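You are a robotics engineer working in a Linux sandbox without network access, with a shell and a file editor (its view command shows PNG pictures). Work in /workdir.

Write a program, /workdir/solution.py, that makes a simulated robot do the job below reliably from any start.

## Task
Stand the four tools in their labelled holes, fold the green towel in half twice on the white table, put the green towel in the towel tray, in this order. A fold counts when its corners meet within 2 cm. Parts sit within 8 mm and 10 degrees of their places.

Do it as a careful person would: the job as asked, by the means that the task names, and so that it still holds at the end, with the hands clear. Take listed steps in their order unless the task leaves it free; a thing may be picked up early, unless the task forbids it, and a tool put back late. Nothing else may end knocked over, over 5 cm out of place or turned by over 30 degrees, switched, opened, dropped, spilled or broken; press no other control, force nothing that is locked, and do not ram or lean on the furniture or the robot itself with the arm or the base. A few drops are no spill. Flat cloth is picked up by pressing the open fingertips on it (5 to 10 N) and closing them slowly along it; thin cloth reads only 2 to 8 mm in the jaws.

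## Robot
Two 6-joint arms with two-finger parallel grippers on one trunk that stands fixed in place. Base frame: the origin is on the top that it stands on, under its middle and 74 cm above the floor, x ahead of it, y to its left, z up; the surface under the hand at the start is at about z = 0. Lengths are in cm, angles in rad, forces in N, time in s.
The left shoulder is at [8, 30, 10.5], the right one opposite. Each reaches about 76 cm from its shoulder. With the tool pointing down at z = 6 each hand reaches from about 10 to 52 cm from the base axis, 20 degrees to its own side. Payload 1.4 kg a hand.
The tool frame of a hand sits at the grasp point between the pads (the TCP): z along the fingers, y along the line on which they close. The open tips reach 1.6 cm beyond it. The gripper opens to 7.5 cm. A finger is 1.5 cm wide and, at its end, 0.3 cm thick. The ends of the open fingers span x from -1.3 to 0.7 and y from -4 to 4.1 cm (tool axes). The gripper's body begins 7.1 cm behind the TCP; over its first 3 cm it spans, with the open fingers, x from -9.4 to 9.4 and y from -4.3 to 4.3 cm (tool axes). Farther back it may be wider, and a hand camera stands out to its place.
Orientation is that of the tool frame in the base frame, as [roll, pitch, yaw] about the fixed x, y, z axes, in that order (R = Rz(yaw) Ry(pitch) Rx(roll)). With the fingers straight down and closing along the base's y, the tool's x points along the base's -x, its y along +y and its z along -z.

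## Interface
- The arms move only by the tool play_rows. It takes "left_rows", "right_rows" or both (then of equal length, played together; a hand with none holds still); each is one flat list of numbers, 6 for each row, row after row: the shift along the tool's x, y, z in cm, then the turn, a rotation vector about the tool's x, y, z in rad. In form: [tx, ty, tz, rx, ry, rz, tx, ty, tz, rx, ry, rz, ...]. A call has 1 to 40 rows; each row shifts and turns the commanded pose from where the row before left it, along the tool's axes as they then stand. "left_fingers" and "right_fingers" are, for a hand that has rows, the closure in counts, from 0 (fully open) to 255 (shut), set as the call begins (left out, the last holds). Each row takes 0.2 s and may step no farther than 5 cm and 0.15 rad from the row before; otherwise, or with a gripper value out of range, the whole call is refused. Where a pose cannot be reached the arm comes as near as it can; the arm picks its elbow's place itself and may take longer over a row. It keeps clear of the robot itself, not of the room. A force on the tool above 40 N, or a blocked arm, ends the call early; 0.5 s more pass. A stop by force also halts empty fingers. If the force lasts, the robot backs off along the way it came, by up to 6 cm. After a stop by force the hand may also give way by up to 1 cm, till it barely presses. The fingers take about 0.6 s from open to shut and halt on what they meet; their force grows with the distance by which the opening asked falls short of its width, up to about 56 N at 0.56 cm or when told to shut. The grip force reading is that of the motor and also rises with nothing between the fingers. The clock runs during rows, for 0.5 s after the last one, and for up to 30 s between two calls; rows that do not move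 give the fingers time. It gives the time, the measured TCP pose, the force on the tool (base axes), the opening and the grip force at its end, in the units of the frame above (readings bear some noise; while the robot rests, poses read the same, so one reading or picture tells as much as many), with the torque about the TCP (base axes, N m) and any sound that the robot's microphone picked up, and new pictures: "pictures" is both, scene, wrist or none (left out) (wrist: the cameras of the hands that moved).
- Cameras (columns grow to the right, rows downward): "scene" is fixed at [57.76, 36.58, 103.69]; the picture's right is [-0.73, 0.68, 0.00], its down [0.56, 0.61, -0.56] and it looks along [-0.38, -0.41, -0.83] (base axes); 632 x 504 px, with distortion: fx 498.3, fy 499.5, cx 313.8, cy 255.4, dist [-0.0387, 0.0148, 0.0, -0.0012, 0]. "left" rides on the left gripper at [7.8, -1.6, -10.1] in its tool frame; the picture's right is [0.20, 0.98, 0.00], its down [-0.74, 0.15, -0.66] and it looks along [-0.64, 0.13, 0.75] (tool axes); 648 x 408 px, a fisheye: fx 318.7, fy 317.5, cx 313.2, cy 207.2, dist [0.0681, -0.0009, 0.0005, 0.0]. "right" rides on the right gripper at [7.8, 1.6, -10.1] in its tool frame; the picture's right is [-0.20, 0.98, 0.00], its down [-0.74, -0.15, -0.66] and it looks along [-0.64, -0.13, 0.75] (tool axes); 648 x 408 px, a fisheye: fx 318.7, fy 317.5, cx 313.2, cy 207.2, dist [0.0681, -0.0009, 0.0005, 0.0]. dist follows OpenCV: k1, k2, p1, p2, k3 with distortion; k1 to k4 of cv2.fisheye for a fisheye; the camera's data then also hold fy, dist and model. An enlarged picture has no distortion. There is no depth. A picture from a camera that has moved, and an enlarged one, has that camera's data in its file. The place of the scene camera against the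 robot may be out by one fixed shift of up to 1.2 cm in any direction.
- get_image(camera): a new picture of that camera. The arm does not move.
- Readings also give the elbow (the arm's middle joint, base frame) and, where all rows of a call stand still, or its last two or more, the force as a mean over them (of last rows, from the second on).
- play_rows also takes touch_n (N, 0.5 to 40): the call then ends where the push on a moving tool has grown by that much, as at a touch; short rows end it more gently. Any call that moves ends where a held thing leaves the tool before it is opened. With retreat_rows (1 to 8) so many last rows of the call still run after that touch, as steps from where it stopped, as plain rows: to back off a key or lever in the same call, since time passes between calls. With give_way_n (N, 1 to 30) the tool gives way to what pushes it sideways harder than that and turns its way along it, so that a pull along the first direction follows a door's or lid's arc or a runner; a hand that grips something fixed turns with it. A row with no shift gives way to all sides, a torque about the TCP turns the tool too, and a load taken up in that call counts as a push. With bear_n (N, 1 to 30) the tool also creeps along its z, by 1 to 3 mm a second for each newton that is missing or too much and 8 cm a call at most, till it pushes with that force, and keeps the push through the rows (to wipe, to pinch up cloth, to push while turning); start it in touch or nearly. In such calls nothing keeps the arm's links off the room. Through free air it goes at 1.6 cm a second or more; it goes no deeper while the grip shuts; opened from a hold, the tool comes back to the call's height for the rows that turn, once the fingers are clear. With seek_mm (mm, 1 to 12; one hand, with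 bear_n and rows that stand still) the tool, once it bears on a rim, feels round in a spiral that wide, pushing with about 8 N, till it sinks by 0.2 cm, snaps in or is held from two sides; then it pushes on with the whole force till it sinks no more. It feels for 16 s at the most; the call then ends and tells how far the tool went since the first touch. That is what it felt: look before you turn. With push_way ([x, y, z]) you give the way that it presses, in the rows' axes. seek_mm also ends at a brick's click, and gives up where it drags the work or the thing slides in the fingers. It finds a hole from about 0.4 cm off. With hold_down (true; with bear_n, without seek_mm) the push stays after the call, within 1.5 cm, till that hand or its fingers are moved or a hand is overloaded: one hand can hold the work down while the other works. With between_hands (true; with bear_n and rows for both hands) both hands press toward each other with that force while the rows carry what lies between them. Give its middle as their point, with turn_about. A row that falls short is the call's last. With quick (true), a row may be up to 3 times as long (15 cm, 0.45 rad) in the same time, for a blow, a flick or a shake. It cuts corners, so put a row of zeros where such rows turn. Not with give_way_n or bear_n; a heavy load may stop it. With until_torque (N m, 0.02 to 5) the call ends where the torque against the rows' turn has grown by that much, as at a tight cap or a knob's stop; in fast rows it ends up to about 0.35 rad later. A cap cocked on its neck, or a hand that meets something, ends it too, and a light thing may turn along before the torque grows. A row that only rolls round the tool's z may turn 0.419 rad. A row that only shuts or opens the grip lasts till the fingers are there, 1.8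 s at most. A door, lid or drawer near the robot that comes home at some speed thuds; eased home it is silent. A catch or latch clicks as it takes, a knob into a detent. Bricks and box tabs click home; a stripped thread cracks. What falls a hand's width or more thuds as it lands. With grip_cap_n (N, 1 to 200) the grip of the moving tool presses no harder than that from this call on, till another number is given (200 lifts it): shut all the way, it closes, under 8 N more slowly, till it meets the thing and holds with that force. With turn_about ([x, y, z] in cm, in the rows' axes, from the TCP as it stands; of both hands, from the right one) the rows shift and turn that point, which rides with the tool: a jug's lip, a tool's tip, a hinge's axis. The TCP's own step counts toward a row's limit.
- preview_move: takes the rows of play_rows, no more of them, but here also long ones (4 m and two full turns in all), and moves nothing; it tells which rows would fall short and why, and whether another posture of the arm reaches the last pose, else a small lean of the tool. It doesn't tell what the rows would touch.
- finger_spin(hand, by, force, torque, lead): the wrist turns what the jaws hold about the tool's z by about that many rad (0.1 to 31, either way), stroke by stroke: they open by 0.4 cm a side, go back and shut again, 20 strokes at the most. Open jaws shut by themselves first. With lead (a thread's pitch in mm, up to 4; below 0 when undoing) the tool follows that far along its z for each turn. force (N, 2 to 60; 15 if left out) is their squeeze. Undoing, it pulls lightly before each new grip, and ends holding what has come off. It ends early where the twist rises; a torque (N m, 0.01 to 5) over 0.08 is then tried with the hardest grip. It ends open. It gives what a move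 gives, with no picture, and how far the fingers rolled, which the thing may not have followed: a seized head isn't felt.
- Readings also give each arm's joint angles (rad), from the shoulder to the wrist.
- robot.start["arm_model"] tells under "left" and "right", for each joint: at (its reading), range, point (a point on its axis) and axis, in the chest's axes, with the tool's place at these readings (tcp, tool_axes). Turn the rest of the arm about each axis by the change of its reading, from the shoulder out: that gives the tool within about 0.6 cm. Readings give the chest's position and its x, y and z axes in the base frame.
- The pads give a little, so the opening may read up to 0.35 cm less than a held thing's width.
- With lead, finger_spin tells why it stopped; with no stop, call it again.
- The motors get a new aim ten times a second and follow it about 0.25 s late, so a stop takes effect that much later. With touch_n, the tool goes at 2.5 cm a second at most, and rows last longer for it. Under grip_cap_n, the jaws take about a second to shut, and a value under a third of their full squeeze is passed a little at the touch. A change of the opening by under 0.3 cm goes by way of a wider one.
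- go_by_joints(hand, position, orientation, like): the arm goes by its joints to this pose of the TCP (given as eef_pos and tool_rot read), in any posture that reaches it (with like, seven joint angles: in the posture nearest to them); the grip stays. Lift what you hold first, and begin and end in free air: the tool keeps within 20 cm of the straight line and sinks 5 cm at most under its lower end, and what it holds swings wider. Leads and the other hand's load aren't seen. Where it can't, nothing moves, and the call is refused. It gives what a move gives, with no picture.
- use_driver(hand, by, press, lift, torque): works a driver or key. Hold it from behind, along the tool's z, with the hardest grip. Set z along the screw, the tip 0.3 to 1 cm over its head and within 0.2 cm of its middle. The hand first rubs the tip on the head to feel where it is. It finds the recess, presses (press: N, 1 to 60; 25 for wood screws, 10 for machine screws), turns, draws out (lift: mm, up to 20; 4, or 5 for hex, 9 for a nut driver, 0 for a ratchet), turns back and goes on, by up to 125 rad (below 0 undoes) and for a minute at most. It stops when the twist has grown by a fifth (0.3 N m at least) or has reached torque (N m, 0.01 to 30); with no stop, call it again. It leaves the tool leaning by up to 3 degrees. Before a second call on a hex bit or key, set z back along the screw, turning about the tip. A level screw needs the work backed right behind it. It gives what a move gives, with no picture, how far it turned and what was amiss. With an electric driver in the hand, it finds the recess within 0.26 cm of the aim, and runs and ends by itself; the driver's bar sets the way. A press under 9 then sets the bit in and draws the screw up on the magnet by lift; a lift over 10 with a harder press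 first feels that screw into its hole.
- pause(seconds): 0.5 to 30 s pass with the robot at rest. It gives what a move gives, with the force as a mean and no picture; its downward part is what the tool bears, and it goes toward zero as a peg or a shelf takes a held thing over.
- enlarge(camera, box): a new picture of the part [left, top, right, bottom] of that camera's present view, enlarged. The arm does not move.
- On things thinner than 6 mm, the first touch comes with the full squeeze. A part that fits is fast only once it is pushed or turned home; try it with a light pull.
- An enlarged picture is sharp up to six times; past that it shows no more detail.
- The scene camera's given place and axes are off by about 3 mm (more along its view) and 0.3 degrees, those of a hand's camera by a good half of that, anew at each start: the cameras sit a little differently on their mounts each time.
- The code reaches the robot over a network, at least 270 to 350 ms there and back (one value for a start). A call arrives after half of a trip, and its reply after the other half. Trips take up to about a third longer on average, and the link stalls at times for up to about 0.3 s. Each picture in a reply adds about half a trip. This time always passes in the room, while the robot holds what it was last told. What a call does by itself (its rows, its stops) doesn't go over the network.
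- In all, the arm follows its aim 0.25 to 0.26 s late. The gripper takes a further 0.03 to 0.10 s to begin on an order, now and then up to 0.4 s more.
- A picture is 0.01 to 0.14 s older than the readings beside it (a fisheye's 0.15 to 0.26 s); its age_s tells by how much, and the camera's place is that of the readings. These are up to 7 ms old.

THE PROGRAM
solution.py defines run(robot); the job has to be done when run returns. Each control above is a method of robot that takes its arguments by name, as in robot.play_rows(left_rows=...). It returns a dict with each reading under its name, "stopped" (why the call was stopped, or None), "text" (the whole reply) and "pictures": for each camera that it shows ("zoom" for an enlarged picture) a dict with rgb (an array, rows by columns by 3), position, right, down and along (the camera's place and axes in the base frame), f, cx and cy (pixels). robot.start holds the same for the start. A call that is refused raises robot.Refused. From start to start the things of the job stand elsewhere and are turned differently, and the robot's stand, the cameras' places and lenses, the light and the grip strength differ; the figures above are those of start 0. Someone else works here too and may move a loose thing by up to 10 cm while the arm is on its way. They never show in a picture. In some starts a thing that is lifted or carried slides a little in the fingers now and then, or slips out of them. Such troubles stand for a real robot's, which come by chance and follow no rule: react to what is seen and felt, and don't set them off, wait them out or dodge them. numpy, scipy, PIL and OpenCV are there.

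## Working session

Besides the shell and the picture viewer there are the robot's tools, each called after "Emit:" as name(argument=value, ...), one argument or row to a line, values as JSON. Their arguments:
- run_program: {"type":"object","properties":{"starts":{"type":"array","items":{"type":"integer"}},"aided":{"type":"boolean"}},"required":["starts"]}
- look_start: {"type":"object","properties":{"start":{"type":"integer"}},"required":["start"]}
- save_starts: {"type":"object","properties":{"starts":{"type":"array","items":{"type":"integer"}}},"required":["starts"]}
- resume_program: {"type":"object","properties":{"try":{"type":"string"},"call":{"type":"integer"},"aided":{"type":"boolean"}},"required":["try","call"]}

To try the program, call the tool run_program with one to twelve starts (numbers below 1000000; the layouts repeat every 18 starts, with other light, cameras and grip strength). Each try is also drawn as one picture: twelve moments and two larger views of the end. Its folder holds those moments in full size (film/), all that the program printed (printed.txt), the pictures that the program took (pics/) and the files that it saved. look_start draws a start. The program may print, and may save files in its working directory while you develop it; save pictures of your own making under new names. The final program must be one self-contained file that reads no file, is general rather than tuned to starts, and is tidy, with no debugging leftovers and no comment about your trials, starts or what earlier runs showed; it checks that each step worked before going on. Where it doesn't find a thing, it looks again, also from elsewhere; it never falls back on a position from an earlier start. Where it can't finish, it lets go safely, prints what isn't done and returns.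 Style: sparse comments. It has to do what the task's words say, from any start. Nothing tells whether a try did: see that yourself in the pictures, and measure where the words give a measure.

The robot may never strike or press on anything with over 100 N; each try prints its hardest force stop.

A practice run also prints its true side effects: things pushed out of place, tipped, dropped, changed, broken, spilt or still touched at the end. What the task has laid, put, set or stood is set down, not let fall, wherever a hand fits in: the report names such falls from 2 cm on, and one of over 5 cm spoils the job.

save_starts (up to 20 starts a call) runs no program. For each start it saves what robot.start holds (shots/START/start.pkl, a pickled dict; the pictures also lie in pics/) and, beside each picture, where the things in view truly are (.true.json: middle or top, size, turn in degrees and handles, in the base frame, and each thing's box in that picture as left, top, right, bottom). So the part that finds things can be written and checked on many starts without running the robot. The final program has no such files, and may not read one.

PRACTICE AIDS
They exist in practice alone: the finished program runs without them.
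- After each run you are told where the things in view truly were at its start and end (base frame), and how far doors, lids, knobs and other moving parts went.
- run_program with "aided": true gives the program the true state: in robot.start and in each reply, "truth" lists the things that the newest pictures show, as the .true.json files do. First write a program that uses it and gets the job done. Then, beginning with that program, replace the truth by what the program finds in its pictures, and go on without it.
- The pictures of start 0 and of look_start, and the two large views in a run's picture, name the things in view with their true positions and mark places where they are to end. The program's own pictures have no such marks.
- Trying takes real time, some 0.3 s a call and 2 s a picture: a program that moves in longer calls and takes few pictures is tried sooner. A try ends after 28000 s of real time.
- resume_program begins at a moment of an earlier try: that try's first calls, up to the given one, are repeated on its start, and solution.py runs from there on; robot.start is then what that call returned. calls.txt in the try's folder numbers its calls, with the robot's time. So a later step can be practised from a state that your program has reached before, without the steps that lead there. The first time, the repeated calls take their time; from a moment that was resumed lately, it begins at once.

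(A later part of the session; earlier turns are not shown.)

Emit:
run_program(
  starts=[137,138,139,140,141,142,143,144,145,146,147,148],
)

```text
start 137: the program ran to its end; ended at 1151 s after 526 calls; force stops 0; side effects: none; picture: runs/079_start137/film.png
truly, at the start (base frame, cm): plate cleaner bottle middle [26.9, -33.2, 5.8], turned 92.0 degrees; bed glue tube middle [44.4, -32.7, 4.6], turned 79.0 degrees; nozzle needle tube middle [27.9, -41.3, 3.7], turned 116.0 degrees; nozzle brush middle [40.1, -43.4, 1.0], turned -89.0 degrees; green towel middle [26.6, -9.2, 1.6], its own corners [[21.3, -13.7, 0.1], [30.3, -19.5, 1.0], [28.5, 3.7, 0.1], [23.9, 1.1, 0.1]], 24% lying open; white table top [15.5, -14.0, 0.0], turned -90.0 degrees; tray top [27.2, 22.0, 0.4], turned 96.0 degrees; towel tray middle [27.2, 22.0, 1.3], turned 96.0 degrees; red motor plug middle [35.3, 43.8, 0.6], turned -180.0 degrees; blue motor plug middle [40.0, 48.8, 0.6], turned -180.0 degrees; green motor plug middle [25.9, 44.8, 0.6], turned -180.0 degrees; yellow motor plug middle [30.6, 49.8, 0.6], turned -180.0 degrees
truly, at the end (base frame, cm): plate cleaner bottle middle [15.6, -53.2, 6.2], turned 32.0 degrees; bed glue tube middle [15.5, -48.4, 5.0], turned 19.0 degrees; nozzle needle tube middle [15.5, -43.8, 4.1], turned 77.0 degrees; nozzle brush middle [15.5, -39.4, 6.9], turned -17.0 degrees; green towel middle [29.2, 19.1, 0.8], its own corners [[37.5, 11.6, 0.6], [37.6, 11.6, 1.0], [39.2, 12.8, 0.5], [38.7, 11.9, 1.0]], 27% lying open; white table top [15.5, -14.0, 0.0], turned -90.0 degrees; tray top [27.6, 21.1, 0.4], turned 95.0 degrees; towel tray middle [27.6, 21.1, 1.3], turned 95.0 degrees; green motor plug middle [25.9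, 44.8, 0.6], turned -180.0 degrees; red motor plug middle [35.3, 43.8, 0.6], turned -180.0 degrees; yellow motor plug middle [30.6, 49.8, 0.6], turned -180.0 degrees; blue motor plug middle [40.0, 48.8, 0.6], turned -180.0 degrees; wiring chart middle [-3.4, 66.0, 13.3], turned 90.0 degrees

start 138: the program ran to its end; ended at 927 s after 398 calls; force stops 0; side effects: none; picture: runs/079_start138/film.png
truly, at the start (base frame, cm): plate cleaner bottle middle [34.2, -33.8, 5.8], turned 108.0 degrees; bed glue tube middle [27.8, -39.8, 4.6], turned 67.0 degrees; nozzle needle tube middle [25.1, -47.4, 3.7], turned 95.0 degrees; nozzle brush middle [38.8, -44.0, 1.0], turned -125.0 degrees; green towel middle [26.6, -9.2, 1.6], its own corners [[21.3, -13.7, 0.1], [30.3, -19.5, 1.0], [28.5, 3.7, 0.1], [23.9, 1.1, 0.1]], 24% lying open; white table top [15.5, -14.0, 0.0], turned -90.0 degrees; tray top [29.1, 18.9, 0.4], turned 104.0 degrees; red motor plug middle [35.3, 43.8, 0.6], turned -180.0 degrees; towel tray middle [29.1, 18.9, 1.3], turned 104.0 degrees; blue motor plug middle [40.0, 48.8, 0.6], turned -180.0 degrees; green motor plug middle [25.9, 44.8, 0.6], turned -180.0 degrees; yellow motor plug middle [30.6, 49.8, 0.6], turned -180.0 degrees
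truly, at the end (base frame, cm): plate cleaner bottle middle [15.6, -53.3, 6.2], turned 48.0 degrees; bed glue tube middle [15.4, -48.3, 5.0], turned 27.0 degrees; nozzle needle tube middle [15.5, -43.8, 4.1], turned 75.0 degrees; nozzle brush middle [15.6, -39.4, 6.9], turned -20.0 degrees; green towel middle [30.7, 17.3, 0.8], its own corners [[41.4, 12.5, 0.8], [41.1, 12.4, 1.2], [41.1, 12.6, 0.5], [41.3, 12.5, 0.7]], 26% lying open; white table top [15.5, -14.0, 0.0], turned -90.0 degrees; tray top [29.4, 18.6, 0.4], turned 104.0 degrees; green motor plug middle [25.9, 44.8, 0.6], turned -180.0 degrees; towel tray middle [29.4, 18.6, 1.3], turned 104.0 degrees; wiring chart middle [-3.4, 66.0, 13.3], turned 90.0 degrees

start 139: the program ran to its end; ended at 901 s after 385 calls; force stops 0; side effects: none; picture: runs/079_start139/film.png
truly, at the start (base frame, cm): plate cleaner bottle middle [29.2, -26.0, 5.8], turned 83.0 degrees; bed glue tube middle [26.4, -33.5, 4.6], turned 101.0 degrees; nozzle needle tube middle [34.9, -39.1, 3.7], turned 97.0 degrees; nozzle brush middle [30.4, -54.0, 1.0], turned -112.0 degrees; green towel middle [26.6, -9.2, 1.6], its own corners [[21.3, -13.7, 0.1], [30.3, -19.5, 1.0], [28.5, 3.7, 0.1], [23.9, 1.1, 0.1]], 24% lying open; white table top [15.5, -14.0, 0.0], turned -90.0 degrees; tray top [27.1, 22.9, 0.4], turned 88.0 degrees; towel tray middle [27.1, 22.9, 1.3], turned 88.0 degrees; red motor plug middle [35.3, 43.8, 0.6], turned -180.0 degrees; blue motor plug middle [40.0, 48.8, 0.6], turned -180.0 degrees; green motor plug middle [25.9, 44.8, 0.6], turned -180.0 degrees; yellow motor plug middle [30.6, 49.8, 0.6], turned -180.0 degrees
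truly, at the end (base frame, cm): plate cleaner bottle middle [15.4, -53.3, 6.2], turned 2.0 degrees; bed glue tube middle [15.5, -48.3, 5.0], turned 51.0 degrees; nozzle needle tube middle [15.5, -43.8, 4.1], turned 47.0 degrees; nozzle brush middle [15.5, -39.2, 6.9], turned -20.0 degrees; green towel middle [28.6, 20.0, 0.9], its own corners [[37.0, 11.8, 0.7], [36.3, 11.5, 1.1], [37.3, 12.4, 0.5], [37.5, 12.3, 0.7]], 26% lying open; white table top [15.5, -14.0, 0.0], turned -90.0 degrees; tray top [27.5, 22.3, 0.4], turned 88.0 degrees; towel tray middle [27.5, 22.3, 1.3], turned 88.0 degrees

start 140: the program ran to its end; ended at 801 s after 334 calls; force stops 0; side effects: none; picture: runs/079_start140/film.png
truly, at the start (base frame, cm): plate cleaner bottle middle [37.1, -25.9, 5.8], turned 52.0 degrees; bed glue tube middle [30.2, -39.2, 4.6], turned 114.0 degrees; nozzle needle tube middle [27.2, -45.1, 3.7], turned 86.0 degrees; nozzle brush middle [29.5, -51.6, 1.0], turned -87.0 degrees; green towel middle [26.6, -9.2, 1.6], its own corners [[21.3, -13.7, 0.1], [30.3, -19.5, 1.0], [28.5, 3.7, 0.1], [23.9, 1.1, 0.1]], 24% lying open; white table top [15.5, -14.0, 0.0], turned -90.0 degrees; tray top [32.7, 19.7, 0.4], turned 108.0 degrees; towel tray middle [32.7, 19.7, 1.3], turned 108.0 degrees; red motor plug middle [35.3, 43.8, 0.6], turned -180.0 degrees; blue motor plug middle [40.0, 48.8, 0.6], turned -180.0 degrees; green motor plug middle [25.9, 44.8, 0.6], turned -180.0 degrees; yellow motor plug middle [30.6, 49.8, 0.6], turned -180.0 degrees
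truly, at the end (base frame, cm): plate cleaner bottle middle [15.5, -53.3, 6.2], turned -28.0 degrees; bed glue tube middle [15.4, -48.3, 5.0], turned 74.0 degrees; nozzle needle tube middle [15.5, -43.9, 4.1], turned 56.0 degrees; nozzle brush middle [15.5, -39.2, 6.9], turned -19.0 degrees; green towel middle [32.7, 19.0, 0.8], its own corners [[43.5, 14.6, 0.5], [43.7, 15.0, 0.6], [43.5, 15.4, 0.8], [43.4, 14.5, 1.5]], 26% lying open; white table top [15.5, -14.0, 0.0], turned -90.0 degrees; tray top [32.7, 19.7, 0.4], turned 108.0 degrees; towel tray middle [32.7, 19.7, 1.3], turned 108.0 degrees; green motor plug middle [25.9, 44.8, 0.6], turned -180.0 degrees; red motor plug middle [35.3, 43.8, 0.6], turned -180.0 degrees; yellow motor plug middle [30.6, 49.8, 0.6], turned -180.0 degrees; blue motor plug middle [40.0, 48.8, 0.6], turned -180.0 degrees; wiring chart middle [-3.4, 66.0, 13.3], turned 90.0 degrees

start 141: the program ran to its end; ended at 795 s after 337 calls; force stops 0; side effects: none; picture: runs/079_start141/film.png
truly, at the start (base frame, cm): plate cleaner bottle middle [30.1, -37.8, 5.8], turned 99.0 degrees; bed glue tube middle [24.4, -31.7, 4.6], turned 51.0 degrees; nozzle needle tube middle [38.0, -35.3, 3.7], turned 113.0 degrees; nozzle brush middle [28.0, -54.8, 1.0], turned -81.0 degrees; green towel middle [26.6, -9.2, 1.6], its own corners [[21.3, -13.7, 0.1], [30.3, -19.5, 1.0], [28.5, 3.7, 0.1], [23.9, 1.1, 0.1]], 24% lying open; white table top [15.5, -14.0, 0.0], turned -90.0 degrees; tray top [26.6, 19.6, 0.4], turned 85.0 degrees; red motor plug middle [35.3, 43.8, 0.6], turned -180.0 degrees; towel tray middle [26.6, 19.6, 1.3], turned 85.0 degrees; blue motor plug middle [40.0, 48.8, 0.6], turned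 -180.0 degrees; green motor plug middle [25.9, 44.8, 0.6], turned -180.0 degrees; yellow motor plug middle [30.6, 49.8, 0.6], turned -180.0 degrees
truly, at the end (base frame, cm): plate cleaner bottle middle [15.6, -53.4, 6.2], turned 49.0 degrees; bed glue tube middle [15.4, -48.4, 5.0], turned -18.0 degrees; nozzle needle tube middle [15.5, -43.8, 4.1], turned 54.0 degrees; nozzle brush middle [15.6, -39.3, 6.9], turned -19.0 degrees; green towel middle [27.3, 18.1, 0.8], its own corners [[35.7, 10.2, 0.5], [35.8, 10.4, 0.6], [36.4, 10.6, 0.7], [36.0, 10.2, 1.1]], 26% lying open; white table top [15.5, -14.0, 0.0], turned -90.0 degrees; tray top [26.7, 19.4, 0.4], turned 85.0 degrees; towel tray middle [26.7, 19.4, 1.3], turned 85.0 degrees; green motor plug middle [25.9, 44.8, 0.6], turned -180.0 degrees; red motor plug middle [35.3, 43.8, 0.6], turned -180.0 degrees; yellow motor plug middle [30.6, 49.8, 0.6], turned -180.0 degrees; blue motor plug middle [40.0, 48.8, 0.6], turned -180.0 degrees; wiring chart middle [-3.4, 66.0, 13.3], turned 90.0 degrees

start 142: the program ran to its end; ended at 950 s after 421 calls; force stops 0; side effects: none; picture: runs/079_start142/film.png
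truly, at the start (base frame, cm): plate cleaner bottle middle [28.7, -34.9, 5.8], turned 79.0 degrees; bed glue tube middle [26.1, -42.3, 4.6], turned 74.0 degrees; nozzle needle tube middle [37.1, -47.4, 3.7], turned 96.0 degrees; nozzle brush middle [41.9, -40.6, 1.0], turned -101.0 degrees; green towel middle [26.6, -9.2, 1.6], its own corners [[21.3, -13.7, 0.1], [30.3, -19.5, 1.0], [28.5, 3.7, 0.1], [23.9, 1.1, 0.1]], 24% lying open; white table top [15.5, -14.0, 0.0], turned -90.0 degrees; tray top [33.5, 18.3, 0.4], turned 79.0 degrees; towel tray middle [33.5, 18.3, 1.3], turned 79.0 degrees; red motor plug middle [35.3, 43.8, 0.6], turned -180.0 degrees; blue motor plug middle [40.0, 48.8, 0.6], turned -180.0 degrees; green motor plug middle [25.9, 44.8, 0.6], turned -180.0 degrees; yellow motor plug middle [30.6, 49.8, 0.6], turned -180.0 degrees
truly, at the end (base frame, cm): plate cleaner bottle middle [15.6, -53.3, 6.2], turned 19.0 degrees; bed glue tube middle [15.5, -48.4, 5.0], turned 44.0 degrees; nozzle needle tube middle [15.5, -43.8, 4.1], turned 55.0 degrees; nozzle brush middle [15.6, -39.4, 6.9], turned -19.0 degrees; green towel middle [32.5, 16.8, 1.2], its own corners [[40.3, 9.5, 0.5], [40.9, 10.5, 0.7], [41.2, 10.4, 0.8], [41.0, 9.8, 1.1]], 26% lying open; white table top [15.5, -14.0, 0.0], turned -90.0 degrees; tray top [33.5, 18.3, 0.4], turned 79.0 degrees; green motor plug middle [25.9, 44.8, 0.6], turned -180.0 degrees; towel tray middle [33.5, 18.3, 1.3], turned 79.0 degrees; red motor plug middle [35.3, 43.8, 0.6], turned -180.0 degrees; wiring chart middle [-3.4, 66.0, 13.3], turned 90.0 degrees

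start 143: the program ran to its end; ended at 961 s after 405 calls; force stops 0; side effects: none; picture: runs/079_start143/film.png
truly, at the start (base frame, cm): plate cleaner bottle middle [31.2, -25.8, 5.8], turned 72.0 degrees; bed glue tube middle [25.0, -35.5, 4.6], turned 62.0 degrees; nozzle needle tube middle [30.0, -38.6, 3.7], turned 63.0 degrees; nozzle brush middle [27.7, -53.5, 1.0], turned -52.0 degrees; green towel middle [26.6, -9.2, 1.6], its own corners [[21.3, -13.7, 0.1], [30.3, -19.5, 1.0], [28.5, 3.7, 0.1], [23.9, 1.1, 0.1]], 24% lying open; white table top [15.5, -14.0, 0.0], turned -90.0 degrees; tray top [27.1, 19.1, 0.4], turned 98.0 degrees; red motor plug middle [35.3, 43.8, 0.6], turned -180.0 degrees; towel tray middle [27.1, 19.1, 1.3], turned 98.0 degrees; blue motor plug middle [40.0, 48.8, 0.6], turned -180.0 degrees; green motor plug middle [25.9, 44.8, 0.6], turned -180.0 degrees; yellow motor plug middle [30.6, 49.8, 0.6], turned -180.0 degrees
truly, at the end (base frame, cm): plate cleaner bottle middle [15.6, -53.2, 6.2], turned -9.0 degrees; bed glue tube middle [15.6, -48.3, 5.0], turned 11.0 degrees; nozzle needle tube middle [15.5, -43.8, 4.1], turned 12.0 degrees; nozzle brush middle [15.9, -39.0, 6.9], turned -19.0 degrees; green towel middle [29.4, 15.1, 1.3], its own corners [[38.4, 9.8, 0.6], [38.3, 9.5, 0.6], [38.4, 10.9, 0.5], [38.5, 11.3, 0.6]], 24% lying open; white table top [15.5, -14.0, 0.0], turned -90.0 degrees; tray top [27.5, 18.6, 0.4], turned 98.0 degrees; towel tray middle [27.5, 18.6, 1.3], turned 98.0 degrees; wiring chart middle [-3.4, 66.0, 13.3], turned 90.0 degrees

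start 144: the program ran to its end; ended at 973 s after 418 calls; force stops 0; side effects: none; picture: runs/079_start144/film.png
truly, at the start (base frame, cm): plate cleaner bottle middle [26.2, -31.0, 5.8], turned 92.0 degrees; bed glue tube middle [40.9, -28.5, 4.6], turned 108.0 degrees; nozzle needle tube middle [36.2, -41.9, 3.7], turned 69.0 degrees; nozzle brush middle [39.9, -46.7, 1.0], turned -95.0 degrees; green towel middle [26.6, -9.2, 1.6], its own corners [[21.3, -13.7, 0.1], [30.3, -19.5, 1.0], [28.5, 3.7, 0.1], [23.9, 1.1, 0.1]], 24% lying open; white table top [15.5, -14.0, 0.0], turned -90.0 degrees; tray top [28.4, 19.9, 0.4], turned 96.0 degrees; towel tray middle [28.4, 19.9, 1.3], turned 96.0 degrees; red motor plug middle [35.3, 43.8, 0.6], turned -180.0 degrees; blue motor plug middle [40.0, 48.8, 0.6], turned -180.0 degrees; green motor plug middle [25.9, 44.8, 0.6], turned -180.0 degrees; yellow motor plug middle [30.6, 49.8, 0.6], turned -180.0 degrees
truly, at the end (base frame, cm): plate cleaner bottle middle [15.5, -53.4, 6.2], turned 22.0 degrees; bed glue tube middle [15.4, -48.4, 5.0], turned 38.0 degrees; nozzle needle tube middle [15.5, -43.8, 4.1], turned 18.0 degrees; nozzle brush middle [15.6, -39.1, 6.9], turned -16.0 degrees; green towel middle [28.6, 19.0, 0.8], its own corners [[38.0, 12.2, 0.7], [37.9, 12.4, 0.5], [38.0, 12.3, 1.0], [38.5, 12.7, 0.8]], 26% lying open; white table top [15.5, -14.0, 0.0], turned -90.0 degrees; tray top [28.4, 19.9, 0.4], turned 96.0 degrees; towel tray middle [28.4, 19.9, 1.3], turned 96.0 degrees; green motor plug middle [25.9, 44.8, 0.6], turned -180.0 degrees; red motor plug middle [35.3, 43.8, 0.6], turned -180.0 degrees; yellow motor plug middle [30.6, 49.8, 0.6], turned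 -180.0 degrees; blue motor plug middle [40.0, 48.8, 0.6], turned -180.0 degrees; wiring chart middle [-3.4, 66.0, 13.3], turned 90.0 degrees

start 145: the program ran to its end; ended at 255 s after 119 calls; force stops 0; side effects: none; picture: runs/079_start145/film.png
truly, at the start (base frame, cm): plate cleaner bottle middle [26.2, -37.7, 5.8], turned 55.0 degrees; bed glue tube middle [36.1, -43.5, 4.6], turned 63.0 degrees; nozzle needle tube middle [34.8, -34.1, 3.7], turned 107.0 degrees; nozzle brush middle [30.2, -56.7, 1.0], turned -65.0 degrees; green towel middle [26.6, -9.2, 1.6], its own corners [[21.3, -13.7, 0.1], [30.3, -19.5, 1.0], [28.5, 3.7, 0.1], [23.9, 1.1, 0.1]], 24% lying open; white table top [15.5, -14.0, 0.0], turned -90.0 degrees; tray top [28.8, 22.7, 0.4], turned 92.0 degrees; towel tray middle [28.8, 22.7, 1.3], turned 92.0 degrees; red motor plug middle [35.3, 43.8, 0.6], turned -180.0 degrees; blue motor plug middle [40.0, 48.8, 0.6], turned -180.0 degrees; green motor plug middle [25.9, 44.8, 0.6], turned -180.0 degrees; yellow motor plug middle [30.6, 49.8, 0.6], turned -180.0 degrees
truly, at the end (base frame, cm): plate cleaner bottle middle [15.6, -53.2, 6.2], turned 6.0 degrees; bed glue tube middle [15.6, -48.4, 5.0], turned 23.0 degrees; nozzle needle tube middle [15.5, -43.8, 4.1], turned 47.0 degrees; nozzle brush middle [32.4, -39.3, 0.7], turned 81.0 degrees; green towel middle [26.6, -9.2, 1.6], its own corners [[21.3, -13.7, 0.1], [30.3, -19.5, 1.0], [28.5, 3.7, 0.1], [23.9, 1.1, 0.1]], 24% lying open; white table top [15.5, -14.0, 0.0], turned -90.0 degrees; tray top [28.8, 22.7, 0.4], turned 92.0 degrees; towel tray middle [28.8, 22.7, 1.3], turned 92.0 degrees; red motor plug middle [35.3, 43.8, 0.6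], turned -180.0 degrees; blue motor plug middle [40.0, 48.8, 0.6], turned -180.0 degrees; green motor plug middle [25.9, 44.8, 0.6], turned -180.0 degrees; yellow motor plug middle [30.6, 49.8, 0.6], turned -180.0 degrees
Trying again: stopped in row 7 (right hand): the held thing left the tool
Trying again: the brush is no longer where it was
Trying again: the brush is no longer where it was
Trying again: the brush is no longer where it was
Trying again: the brush is no longer where it was
Not done: the brush is not in its hole
Not done: the towel is not folded twice
Not done: the folded towel is not in the tray

start 146: the program ran to its end; ended at 3939 s after 1700 calls; force stops 0; side effects: none; picture: runs/079_start146/film.png
truly, at the start (base frame, cm): plate cleaner bottle middle [38.5, -26.3, 5.8], turned 109.0 degrees; bed glue tube middle [33.1, -35.1, 4.6], turned 111.0 degrees; nozzle needle tube middle [38.6, -40.3, 3.7], turned 83.0 degrees; nozzle brush middle [32.1, -53.7, 1.0], turned -82.0 degrees; green towel middle [26.6, -9.2, 1.6], its own corners [[21.3, -13.7, 0.1], [30.3, -19.5, 1.0], [28.5, 3.7, 0.1], [23.9, 1.1, 0.1]], 24% lying open; white table top [15.5, -14.0, 0.0], turned -90.0 degrees; tray top [31.0, 21.3, 0.4], turned 87.0 degrees; towel tray middle [31.0, 21.3, 1.3], turned 87.0 degrees; red motor plug middle [35.3, 43.8, 0.6], turned -180.0 degrees; blue motor plug middle [40.0, 48.8, 0.6], turned -180.0 degrees; green motor plug middle [25.9, 44.8, 0.6], turned -180.0 degrees; yellow motor plug middle [30.6, 49.8, 0.6], turned -180.0 degrees
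truly, at the end (base frame, cm): plate cleaner bottle middle [15.4, -53.3, 6.2], turned 40.0 degrees; bed glue tube middle [15.3, -48.4, 5.0], turned 62.0 degrees; nozzle needle tube middle [15.6, -43.9, 4.1], turned 33.0 degrees; nozzle brush middle [15.6, -39.4, 6.9], turned -19.0 degrees; green towel middle [27.9, -21.4, 0.4], its own corners [[27.9, -46.2, 0.8], [45.5, -26.0, 0.6], [17.5, 1.7, 0.1], [38.4, -11.1, 0.1]], 59% lying open; tray top [32.1, 21.5, 0.4], turned 88.0 degrees; towel tray middle [32.1, 21.5, 1.3], turned 88.0 degrees
Trying again: the left hand does not hold the towel
Trying again: the right hand does not hold the towel
Trying again: no clear way for the left hand
Trying again: the towel is no longer as it was
Trying again: no clear way for the right hand
Trying again: no clear way for the right hand
Trying again: the lifted towel is not to be seen
Trying again: the towel is not to be seen
Trying again: the right hand does not hold the towel
Trying again: the towel did not come to lie at the table's edge
Trying again: no clear way for the left hand
Trying again: out of the left hand's reach
Trying again: no clear way for the right hand
Trying again: the right hand does not hold the towel
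Trying again: no clear way for the right hand
Trying again: the right hand does not hold the towel
Not done: the towel is not folded twice
Not done: the folded towel is not in the tray

start 147: the program ran to its end; ended at 955 s after 407 calls; force stops 0; side effects: none; picture: runs/079_start147/film.png
truly, at the start (base frame, cm): plate cleaner bottle middle [37.3, -34.4, 5.8], turned 69.0 degrees; bed glue tube middle [30.6, -31.3, 4.6], turned 106.0 degrees; nozzle needle tube middle [33.7, -40.3, 3.7], turned 119.0 degrees; nozzle brush middle [27.8, -55.7, 1.0], turned -99.0 degrees; green towel middle [26.6, -9.2, 1.6], its own corners [[21.3, -13.7, 0.1], [30.3, -19.5, 1.0], [28.5, 3.7, 0.1], [23.9, 1.1, 0.1]], 24% lying open; white table top [15.5, -14.0, 0.0], turned -90.0 degrees; tray top [28.2, 20.7, 0.4], turned 83.0 degrees; towel tray middle [28.2, 20.7, 1.3], turned 83.0 degrees; red motor plug middle [35.3, 43.8, 0.6], turned -180.0 degrees; blue motor plug middle [40.0, 48.8, 0.6], turned -180.0 degrees; green motor plug middle [25.9, 44.8, 0.6], turned -180.0 degrees; yellow motor plug middle [30.6, 49.8, 0.6], turned -180.0 degrees
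truly, at the end (base frame, cm): plate cleaner bottle middle [15.5, -53.2, 6.2], turned 10.0 degrees; bed glue tube middle [15.4, -48.3, 5.0], turned 46.0 degrees; nozzle needle tube middle [15.5, -43.8, 4.1], turned 78.0 degrees; nozzle brush middle [15.5, -39.3, 6.9], turned -18.0 degrees; green towel middle [30.1, 18.8, 0.8], its own corners [[38.4, 10.9, 0.9], [37.8, 10.6, 1.4], [38.0, 9.7, 0.5], [37.8, 9.8, 0.7]], 27% lying open; white table top [15.5, -14.0, 0.0], turned -90.0 degrees; tray top [28.2, 20.7, 0.4], turned 83.0 degrees; towel tray middle [28.2, 20.7, 1.3], turned 83.0 degrees; green motor plug middle [25.9, 44.8, 0.6], turned -180.0 degrees; wiring chart middle [-3.4, 66.0, 13.3], turned 90.0 degrees
Trying again: the brush is no longer where it was

start 148: the program ran to its end; ended at 2231 s after 927 calls; force stops 1, the hardest at 44 N; side effects: none; picture: runs/079_start148/film.png
truly, at the start (base frame, cm): plate cleaner bottle middle [26.1, -28.1, 5.8], turned 116.0 degrees; bed glue tube middle [33.8, -38.1, 4.6], turned 105.0 degrees; nozzle needle tube middle [26.3, -47.2, 3.7], turned 93.0 degrees; nozzle brush middle [32.8, -53.0, 1.0], turned -110.0 degrees; green towel middle [26.6, -9.2, 1.6], its own corners [[21.3, -13.7, 0.1], [30.3, -19.5, 1.0], [28.5, 3.7, 0.1], [23.9, 1.1, 0.1]], 24% lying open; white table top [15.5, -14.0, 0.0], turned -90.0 degrees; tray top [30.0, 16.4, 0.4], turned 87.0 degrees; red motor plug middle [35.3, 43.8, 0.6], turned -180.0 degrees; towel tray middle [30.0, 16.4, 1.3], turned 87.0 degrees; blue motor plug middle [40.0, 48.8, 0.6], turned -180.0 degrees; green motor plug middle [25.9, 44.8, 0.6], turned -180.0 degrees; yellow motor plug middle [30.6, 49.8, 0.6],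 turned -180.0 degrees
truly, at the end (base frame, cm): plate cleaner bottle middle [15.6, -53.3, 6.2], turned 46.0 degrees; bed glue tube middle [15.5, -48.4, 5.0], turned 55.0 degrees; nozzle needle tube middle [15.5, -44.0, 4.1], turned 63.0 degrees; nozzle brush middle [15.6, -39.4, 6.9], turned -18.0 degrees; green towel middle [30.8, 16.7, 1.1], its own corners [[39.2, 7.7, 0.9], [39.2, 7.6, 0.7], [39.0, 8.5, 0.5], [33.6, 19.7, 0.5]], 26% lying open; white table top [15.5, -14.0, 0.0], turned -90.0 degrees; tray top [30.7, 17.1, 0.4], turned 86.0 degrees; green motor plug middle [25.9, 44.8, 0.6], turned -180.0 degrees; towel tray middle [30.7, 17.1, 1.3], turned 86.0 degrees; red motor plug middle [35.3, 43.8, 0.6], turned -180.0 degrees; wiring chart middle [-3.4, 66.0, 13.3], turned 90.0 degrees
Trying again: the layers of the towel's free end are not flush
Trying again: the left hand does not hold the towel
Trying again: stopped in row 6 (right hand): the force on the tool passed its limit at 44 N (the readings are from after the stop)
```

```bash
cd /workdir && cat src/50_tools.py && cat src/90_run.py && tail -45 runs/079_start145/calls.txt | cut -c1-150 && ls runs/079_start145/pics | tail -30
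```

```text
PAD = vec(-0.3, 0, 0)
TOOL_GRIP_N = 45
HOLE_SEARCH = [(0, 0), (0, 0), (-0.35, 0), (0.35, 0), (0, 0.3), (0, -0.3), (-0.7, 0), (0.7, 0),
               (-0.4, 0.35), (0.4, -0.35), (0.4, 0.35), (-0.4, -0.35), (-1.05, 0), (1.05, 0)]


def aligning(a, b):
    """The least rotation that takes direction a to direction b."""
    axis = np.cross(a, b)
    return turn(unit(axis) * np.arctan2(norm(axis), a @ b))


def tool_in_hand(pose, hand):
    return Pose(hand.to_local(pose.pos), hand.rot.T @ pose.rot)


def hand_holding(pose, held):
    rot = pose.rot @ held.rot.T
    return Pose(pose.pos - rot @ held.pos, rot)


def load_of(tool, held):
    heights = np.linspace(tool.radius, tool.length - tool.radius, 7)
    return held.to_world(heights[:, None] * UP), np.full(len(heights), tool.radius)


def upright_at(point):
    return [Pose(point, turn(UP * yaw)) for yaw in np.radians(np.arange(0, 360, 10))]


class TopGrip:
    """Takes a standing tool from above."""

    def __init__(self, tool, yaw, tilt, cost):
        self.tool, self.yaw, self.tilt, self.cost = tool, yaw, tilt, cost
        self.jaws, self.rise = 2 * tool.radius + 2.4, tool.length - tool.grip + 3.2

    def pose(self, where, tilt=None):
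        rot = pointing(self.yaw, self.tilt if tilt is None else tilt)
        return Pose(where.to_world(self.tool.grip * UP) - rot @ PAD, rot)


class SideGrip:
    """Takes a lying tool, the fingers slanting toward its foot (or its head if reversed), tips just off the table."""

    def __init__(self, tool, along, tilt, cost, lean=0.0, reverse=False):
        self.tool, self.along, self.tilt, self.cost, self.lean, self.reverse = tool, along, tilt, cost, lean, reverse
        self.jaws, self.rise = 2 * tool.radius + 2.2, tool.radius + 3.8

    def pose(self, where, tilt=None):
        yaw = bearing(where.rot[:, 2]) + (0 if self.reverse else np.pi)
        rot = turn(self.lean * where.rot[:, 2]) @ pointing(yaw, self.tilt if tilt is None else tilt)
        tips = where.to_world((self.along + 0.4) * UP) - UP * min(self.tool.radius - 0.1 - 2 * abs(self.lean), 1.2)
        return Pose(tips - min((rot @ vec(x, 0, z) for x, z, _ in FINGER[:2]), key=lambda tip: tip[2]), rot)


class Transfer:
    """A way to move a tool: the grip, the hand's pose at the far end and the least room at either end."""

    def __init__(self, grip=None, goal=None, room=-9.0, score=-99.0):
        self.grip, self.goal, self.room, self.score = grip, goal, room, score


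def best_of(transfers):
    return max(transfers, key=lambda transfer: transfer.score, default=Transfer())


class ToolJob:
    def __init__(self, rig):
        self.rig, self.arm = rig, rig.right
        self.rack, self.loose, self.placed, self.held = None, {}, {}, None
        self.handled, self.sightings, self.failures = [], [], dict.fromkeys(TOOLS, 0)

    def others(self, tool=None):
        return {other: pose for other, pose in {**self.loose, **self.placed}.items() if other is not tool}

    def obstacles(self, without=None):
        found = [rod(pose.to_world(0.5 * UP), pose.to_world((tool.length - tool.radius + 0.2) * UP), tool.radius)
                 for tool, pose in self.others(without).items()]
        return found + ([] if self.rack is None else [block(self.rack, RACK_SOLIDS[1][0])])

    def space(self, opening, without=None, held=None):
        return Space(self.arm, self.obstacles(without), opening, held and load_of(without, held))

    def mouth(self, tool):
        return self.rack.to_world(HOLES[tool.hole])

    def views(self):
        """Pictures of the table with the doubt in their camera's place, the handiest first."""
        for middle, half in (((29, -41), (20, 21)), ((28, 5), (22, 28)), ((0, -45), (16, 18))):
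            spots = Map(np.subtract(middle, half), np.add(middle, half), 5.0).points(2)
            self.rig.stand_aside(self.arm, spots, self.obstacles())
            yield self.rig.zoom(box_corners(at(middle, 5), at(half, 5))), 0.0
        for view in self.rig.look_around(self.arm, self.obstacles()):
            yield view, 0.5

    def survey(self):
        """Finds the rack and every tool that is not yet in its hole."""
        self.loose = {}
        for view, doubt in self.views():
            for tool in [tool for tool in (CLEANER, GLUE, NEEDLES, BRUSH) if tool not in self.others()]:
                seat = self.rack and Pose(self.mouth(tool) - HOLE_DEPTH * UP, np.eye(3))
                if seat and tool in self.handled and stands_in_hole(view, tool, seat, self.others()):
                    self.placed[tool] = seat
                elif (pose := find_tool(view, tool, self.others(), doubt, self.rack)) is not None:
                    self.loose[tool] = pose
            self.rack = self.rack or find_rack(view, self.others(), doubt)
            if self.rack is not None and len(self.others()) == len(TOOLS):
                break
        note("survey", {t.name: (p.to_world([0, 0, t.length / 2]), round(np.degrees(bearing(p.rot[:, 2])) + 90)) for t, p in self.loose.items()}, [t.name for t in self.placed])
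        if self.rack is None:
            raise Failed("the rack is not to be seen")

    def room_to_pick(self, grip):
        grasp = grip.pose(self.loose[grip.tool])
        if min(self.arm.margin(grasp), self.arm.margin(grasp.raised(grip.rise))) < 0.04:
            return -9.0
        space = self.space(grip.jaws, grip.tool)
        return min(space.room(grasp.raised(height)) for height in (0, 2, grip.rise))

    def best_goal(self, tool, held, places, roll=0.0):
        """The best hand pose that brings the held tool to one of the places."""
        space, options = self.space(2 * tool.radius + 1.6, tool), []
        for place in places:
            goal = hand_holding(place, held)
            depth = HOLE_DEPTH if place.pos[2] > HOLE_DEPTH else 0
            spare = min(self.arm.margin(goal.raised(height)) for height in (-depth, 1))
            if spare > 0.03:
                room = min(space.room(goal.raised(height)) for height in (0.2 - depth, -depth / 3, 1.5))
                score = min(room, 1.5) + 3 * min(spare, 0.12) - 0.2 * abs(self.arm.inverse(goal)[5] - roll)
                if not is_standing(place):
                    score -= abs(wrap(bearing(-place.rot[:, 2]) - bearing(goal.pos - self.arm.base)))
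                options.append(Transfer(None, goal, room, score))
        return best_of(options)

    def plan(self, groups, places):
        """The best transfer by the roomiest grip of any of the groups."""
        options = []
        for grips in groups:
            room, grip = max(((min(self.room_to_pick(grip), 1.6), grip) for grip in grips),
                             key=lambda option: option[0] - option[1].cost)
            if room > 0:
                where = self.loose[grip.tool]
                grasp = grip.pose(where)
                roll = self.arm.inverse(grasp)[5] + 0.8 * self.failures[grip.tool]
                end = self.best_goal(grip.tool, tool_in_hand(where, grasp), places, roll)
                options.append(Transfer(grip, end.goal, min(room, end.room), room - grip.cost + end.score))
        return best_of(options)

    def free_spots(self, tool):
        spots = [vec(x, y, 0) for x in range(28, 41, 4) for y in range(-48, -23, 4)]
        towel = find_towel(self.rig.scene)
        gaps = self.obstacles(tool) + [lambda spot: -towel.depth(spot)] * bool(towel)
        return sorted(spots, key=lambda spot: 0.1 * norm(spot - [34, -38, 0]) - min(12, *(g(spot) for g in gaps)))[:2]

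    def standing_places(self, tool):
        return [place for spot in self.free_spots(tool) for place in upright_at(spot)]

    def lying_places(self, tool):
        spot = self.free_spots(tool)[0] + tool.radius * UP
        inward = bearing(self.arm.base - spot) + np.linspace(-1.5, 1.5, 11)
        return [lying(spot - tool.length / 2 * heading(direction), direction) for direction in inward]

    def plan_upright(self, tool):
        """Into its hole, or first onto the table for a fallen tool that can stand there."""
        where = self.loose[tool]
        if is_standing(where):
            outward = bearing(where.pos - self.arm.base)
            groups = [[TopGrip(tool, outward + off, tilt, 0.4 * abs(off) + 1.5 * tilt)
                       for off in np.radians(np.arange(-90, 91, 15))] for tilt in (0, 0.15, 0.3, 0.45)]
        else:
            spots = (4.8, 5.5) if tool is BRUSH else (tool.grip - 0.7,)
            groups = [[SideGrip(tool, along, tilt, 0.7 - tilt)] for tilt in (0.68, 0.6, 0.52, 0.4) for along in spots]
        direct = is_standing(where) or tool is BRUSH
        return self.plan(groups, upright_at(self.mouth(tool)) if direct else self.standing_places(tool))

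    def plan_clearing(self, tool):
        """To a spot where the hand has room to take the lying tool at a slant."""
        ways = list(product((0.45, 0.3, 0.6, 0.15), (0, 0.25, -0.2, 0.5), (0, 0.14, -0.14)))
        groups = [[SideGrip(tool, tool.length * part, tilt, abs(tilt) + abs(part - 0.45) + 2 * abs(lean), lean, reverse)
                   for part, tilt, lean in ways] for reverse in (False, True)]
        return self.plan(groups, self.lying_places(tool))

    def sight_hole(self, tool, entry):
        """Where the hole is by this posture's own readings, which err alike each time."""
        above, jaws = self.arm.eased(entry.raised(1.0), 0.02), 2 * tool.radius + 2.2
        self.rig.travel(self.space(max(jaws, self.arm.opening)), above, jaws=jaws)
        self.rig.settle({self.arm: above}, 0.5)
        view = self.rig.hand_view(self.arm)
        guess, spread, blurs = self.rack, vec(0.8, 0.8, 0.5, 0.03, 0.03, 0.05), (14, 8, 4, 2)
        for hand, rack in self.sightings:
            if hand.angle_to(above) < 0.9 or hand.rot[:, 2] @ above.rot[:, 2] > 0.9:
                guess, spread, blurs = rack, vec(0.2, 0.2, 0.1, 0.006, 0.006, 0.012), (11, 6, 3)
        swing = guess.rot @ self.rack.rot.T
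        cue = rack_cue(view, {other: Pose(guess.to_world(self.rack.to_local(pose.pos)), swing @ pose.rot)
                              for other, pose in self.others().items()})
        rack = fit_pose([cue], guess, spread, blurs)
        found = {other.hole: find_hole(view, rack, other.hole, 0.7) for other in TOOLS if other not in self.placed}
        holes = [hole for hole, (centre, contrast) in found.items()
                 if contrast > 0.35 and view.shows(view.project(centre), 22)]
        if holes:
            marks = Landmarks(view, HOLES[holes], view.project([found[hole][0] for hole in holes]))
            rack = fit_pose([cue, marks], guess, spread, (3,), start=rack)
        mouth, contrast = find_hole(view, rack, tool.hole)
        note("hole", tool.name, holes, mouth - self.mouth(tool), mouth - rack.to_world(HOLES[tool.hole]), np.degrees(rack.rot[:2, 2]), contrast, np.round(cue.agreement(rack), 2))
        if contrast < 0.25 and cue.agreement(rack)[0] < 0.92:
            self.sightings = []
            raise Failed(f"the hole for the {tool.name} is not to be seen")
        self.sightings.append((above, rack))
        sight = unit(mouth - view.pos)
        return mouth + sight * max(RACK_TOP - 0.4 - mouth[2], 0) / sight[2], sight, unit(UP + rack.rot[:, 2])

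    def pick(self, grip):
        rig, arm, tool = self.rig, self.arm, grip.tool
        where = self.loose[tool]
        lookouts = [arm.eased(grip.pose(where, tilt).raised(grip.rise), 0.02) for tilt in (0.25, grip.tilt)]
        space = self.space(max(arm.opening, grip.jaws))
        steeper = grip.tilt > 0.35 and lookouts[0] is not None and space.room(lookouts[0]) > 1.5
        rig.travel(space, lookouts[0 if steeper else 1], jaws=grip.jaws, rest=1)
        seen = find_tool(rig.hand_view(arm), tool, self.others(tool), 0.5, self.rack, where.rot[:, 2])
        note("seen", tool.name, seen and (seen.to_world(tool.grip * UP) - where.to_world(tool.grip * UP), np.degrees(seen.rot[:, 2] - where.rot[:, 2])))
        if seen is None or norm(seen.pos - where.pos) > 2.5 or seen.rot[:, 2] @ where.rot[:, 2] < 0.95:
            raise Failed(f"the {tool.name} is no longer where it was")
        grasp = grip.pose(seen)
        if is_standing(where):
            rig.go(arm, grasp.raised(grip.rise - 0.5), grasp.raised(1.0), step=1.2, touch_n=12)
            rig.settle({arm: grasp}, 0.12)
        else:
            rig.go(arm, grasp.raised(grip.rise - 1.5), grasp.raised(1.0), step=1.2)
            rig.settle({arm: grasp.raised(1.0)}, 0.15)
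            if rig.go(arm, grasp.raised(-2.0 if tool.radius < 1.2 else 0), step=0.2, touch_n=4)["stopped"]:
                note("table at", arm.pose.pos - grasp.pos, arm.force)
                seen = seen.raised(arm.pose.pos[2] - grasp.pos[2])
        self.handled.append(tool)
        rig.go(arm, arm.pose, jaws=0, grip_cap_n=TOOL_GRIP_N, rest=6)
        note("gripped", arm.opening, arm.pose.pos - grasp.pos, arm.force)
        self.check_hold(tool)
        held, width = tool_in_hand(seen, arm.pose), arm.opening
        rig.go(arm, arm.pose.raised(3), step=1.0, rest=2)
        if arm.opening < width - 0.2:
            rig.go(arm, arm.pose.raised(-3), step=0.25, touch_n=4)
            raise Failed(f"the {tool.name} has slid in the fingers")
        self.held = held
        del self.loose[tool]

    def holds(self, tool):
        return abs(self.arm.opening + 0.1 - 2 * tool.radius) < 0.55

    def check_hold(self, tool):
        if not self.holds(tool):
            raise Failed(f"the {tool.name} is not in the fingers")

    def sight_held(self, tool):
        """Looks at how the tool sits in the fingers, which centre it between them."""
        self.check_hold(tool)
        view, hand, held = self.rig.hand_view(self.arm), self.arm.pose, self.held
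        slanted = held.rot[2, 2] > -0.8
        pinch = held.to_local(vec(0, 0, 1) if slanted else PAD)[2]
        pivot = held.to_world(pinch * UP)
        guess = held.turned(aligning(held.rot[:, 2], unit(held.rot[:, 2] * [1, 0, 1])), pivot).moved([0, -pivot[1], 0])
        view.pos, view.rot = guess.to_local(hand.to_local(view.pos)), guess.rot.T @ hand.rot.T @ view.rot
        cue = tool_cue(view, tool, np.zeros(3), {})
        spread = [0, 0.15, 0.2, 0, 0.03, 0.05] if slanted else [0.2, 0.2, 0.2, 0.015, 0.015, 0]
        seen = fit_tool(cue, Pose(np.zeros(3), np.eye(3)), pinch, spread, (10, 5, 2.5, 1.5))
        note("held", guess.pos, seen.pos, np.degrees(seen.rot[:2, 2]), np.round(cue.agreement(seen), 2))
        self.held = Pose(guess.to_world(seen.pos), guess.rot @ seen.rot) if cue.agreement(seen)[0] > 0.6 else guess

    def carry(self, tool, goal):
        self.check_hold(tool)
        self.rig.travel(self.space(self.arm.opening, tool, self.held), self.arm.eased(goal, 0.02), step=2.5, rest=1)

    def plumb(self, rot, foot, normal=UP):
        """The hand's pose, turned about as rot, with the held tool upright and its foot at this point."""
        rot = aligning(rot @ self.held.rot[:, 2], normal) @ rot
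        return Pose(foot - rot @ self.held.pos, rot)

    def insert(self, tool, rot, mouth, sight, normal):
        """A camera is least sure along its line of sight; where the foot meets the rack, that doubt is settled."""
        rig, arm = self.rig, self.arm
        self.carry(tool, self.plumb(rot, mouth + 2.2 * UP))
        across = unit(rot[:, 1] * [1, 1, 0])
        for attempt, (ahead, aside) in enumerate(HOLE_SEARCH):
            if attempt % 6 < 2:
                self.sight_held(tool)
            entry = self.plumb(rot, mouth + ahead * np.cross(across, UP) + aside * across, normal)
            if attempt == 0:
                rig.go(arm, arm.eased(entry.moved(1.5 * normal), 0.01), entry.moved(0.8 * normal), step=0.6, swing=0.05)
            rig.settle({arm: entry.moved(0.8 * normal)})
            rig.go(arm, arm.pose.moved(-(HOLE_DEPTH + 2.5) * normal), step=0.3, touch_n=8)
            depth = (entry.pos - arm.pose.pos) @ normal
            note("lowered", depth, arm.force, arm.opening, truth_of(tool))
            if attempt == 0 and depth < 1.6:
                mouth = mouth - sight * depth / (sight @ normal)
            elif 0.7 < depth < HOLE_DEPTH - 0.5:
                rig.go(arm, arm.pose, rest=10, bear_n=8, push_way=(-normal @ arm.pose.rot).tolist())
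                depth = (entry.pos - arm.pose.pos) @ normal
                note("pushed", depth, arm.pose.pos - entry.pos, arm.force, arm.opening, truth_of(tool))
            self.check_hold(tool)
            if depth > HOLE_DEPTH - 1.0:
                return
            rig.go(arm, arm.eased(arm.pose.moved((max(depth, 0) + 0.9) * normal), 0.01), step=0.6, rest=1)
        self.sightings.pop()
        raise Failed(f"the {tool.name} does not go into its hole")

    def let_go(self):
        rig, arm = self.rig, self.arm
        self.held = None
        rig.go(arm, arm.pose, jaws=min(arm.opening + 1.6, FULL_OPENING), rest=3)
        away = UP if arm.pose.rot[2, 2] < -0.75 else unit(0.3 * UP - arm.pose.rot[:, 2])
        path = [arm.eased(arm.pose.moved(distance * away), 0.02) for distance in (1.2, 2.4, 3.6)]
        rig.go(arm, arm.pose, *takewhile(bool, path), step=1.5)

    def set_down(self, tool, goal):
        self.carry(tool, goal.raised(2.0))
        if is_standing(Pose(goal.pos, goal.rot @ self.held.rot)):
            foot = goal.to_world(self.held.pos)
            self.sight_held(tool)
            goal = self.plumb(goal.rot, foot)
            self.rig.go(self.arm, goal.raised(1.5), step=0.6, swing=0.05)
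        self.rig.go(self.arm, goal.raised(-1.8), step=0.25, touch_n=4)
        note("set down", self.arm.pose.pos - goal.pos, truth_of(tool))
        self.let_go()

    def free_hand(self, tool):
        """Sets down what is still in the fingers: on a free spot or, failing that, right where it is."""
        if self.held is not None and self.holds(tool):
            ends = [] if tool is BRUSH else [self.best_goal(tool, self.held, self.standing_places(tool))]
            if not ends or ends[0].room < 0.3:
                ends.append(self.best_goal(tool, self.held, self.lying_places(tool)))
            with suppress(Failed):
                if best_of(ends).goal is not None:
                    return self.set_down(tool, best_of(ends).goal)
            self.rig.go(self.arm, self.arm.pose.raised(-self.arm.pose.pos[2]), step=0.4, touch_n=4)
        self.let_go()

    def choose(self):
        """Tools on the rack come first, then standing ones, since they are in the way of the others."""
        def rank(tool):
            where = self.loose[tool]
            return self.failures[tool] // 2, where.pos[2] < RACK_TOP, not is_standing(where), tool is BRUSH

        plans = {}
        for tool in [tool for tool in TOOLS if tool in self.loose and rank(tool) == min(map(rank, self.loose))]:
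            plans[tool] = self.plan_upright(tool)
            if plans[tool].room > 0.9:
                break
        return max(plans.items(), key=lambda item: item[1].room)

    def advance(self, tool, plan):
        standing = is_standing(self.loose[tool])
        note("plan", tool.name, plan.room, plan.grip and {k: round(v, 2) for k, v in vars(plan.grip).items() if k != "tool"}, plan.goal and self.arm.inverse(plan.goal))
        direct = standing or tool is BRUSH
        if not standing and plan.room < (0.9 if self.handled.count(tool) % 3 < 2 else 0.1):
            clearing = self.plan_clearing(tool)
            note("clearing", clearing.room, clearing.grip and {k: round(v, 2) for k, v in vars(clearing.grip).items() if k != "tool"})
            if clearing.room > plan.room:
                plan, direct = clearing, False
        if plan.room < 0.1:
            raise Failed(f"there is no room to move the {tool.name}")
        if not direct:
            self.pick(plan.grip)
            return self.set_down(tool, plan.goal)
        hole = self.sight_hole(tool, plan.goal)
        self.pick(plan.grip)
        self.insert(tool, plan.goal.rot, *hole)
        seat = Pose(self.arm.pose.to_world(self.held.pos), self.arm.pose.rot @ self.held.rot)
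        self.let_go()
        if not stands_in_hole(self.rig.hand_view(self.arm), tool, seat, self.others()):
            self.loose[tool] = seat
            raise Failed(f"the {tool.name} does not seem to stand in its hole")
        self.placed[tool] = Pose(self.mouth(tool) - HOLE_DEPTH * UP, aligning(seat.rot[:, 2], UP) @ seat.rot)

    def run(self):
        for _ in range(20):
            if len(self.placed) < len(TOOLS):
                self.survey()
            if not self.loose or min(self.failures[tool] for tool in self.loose) >= 5:
                break
            tool, plan = self.choose()
            try:
                self.advance(tool, plan)
            except Failed as problem:
                print("Trying again:", problem)
                self.failures[tool] += 1
                self.free_hand(tool)

    def undone(self):
        return [f"the {tool.name} is not in its hole" for tool in TOOLS if tool not in self.placed]



def get_ready(rig):
    rig.lift(rig.arms, 6)
    for arm in rig.arms:
        rig.stand_aside(arm, [arm.base + [x, y, 0] for x in (-3, 3) for y in (-9, -6, 6, 9)])
    rig.calibrate_scene()


def run(robot):
    rig = Rig(robot)
    tools, towel = ToolJob(rig), TowelJob(rig)
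    try:
        get_ready(rig)
        tools.run()
        note("TOOLS DONE", tools.undone(), [truth_of(tool) for tool in TOOLS])
        if not tools.undone():
            towel.run(tools.obstacles())
    except Failed as problem:
        print("Giving up:", problem)
    for remark in tools.undone() + towel.undone():
        print("Not done:", remark)
75 151.2 s play_rows
76 151.5 s get_image
77 157.5 s play_rows
78 157.8 s get_image
79 160.3 s play_rows
80 162.4 s play_rows
81 164.8 s play_rows
82 166.9 s play_rows
83 169.0 s play_rows
84 170.8 s play_rows
85 172.5 s play_rows
86 175.4 s play_rows
87 175.7 s enlarge
88 181.9 s play_rows
89 182.2 s get_image
90 187.5 s play_rows
91 187.9 s get_image
92 190.2 s play_rows
93 191.8 s play_rows
94 194.9 s play_rows
95 195.3 s enlarge
96 201.8 s play_rows
97 202.2 s get_image
98 207.4 s play_rows
99 207.7 s get_image
100 210.1 s play_rows
101 211.7 s play_rows
102 214.8 s play_rows
103 215.1 s enlarge
104 221.7 s play_rows
105 222.0 s get_image
106 227.4 s play_rows
107 227.7 s get_image
108 230.1 s play_rows
109 231.7 s play_rows
110 234.8 s play_rows
111 235.1 s enlarge
112 241.6 s play_rows
113 241.9 s get_image
114 247.5 s play_rows
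115 247.8 s get_image
116 250.1 s play_rows
117 251.7 s play_rows
118 254.8 s play_rows
119 255.1 s enlarge
098_right.json
098_right.png
101_right.json
101_right.png
111_zoom.json
111_zoom.png
114_right.json
114_right.png
117_right.json
117_right.png
121_zoom.json
121_zoom.png
124_right.json
124_right.png
126_right.json
126_right.png
131_zoom.json
131_zoom.png
133_right.json
133_right.png
136_right.json
136_right.png
140_zoom.json
140_zoom.png
143_right.json
143_right.png
145_right.json
145_right.png
150_zoom.json
150_zoom.png
```

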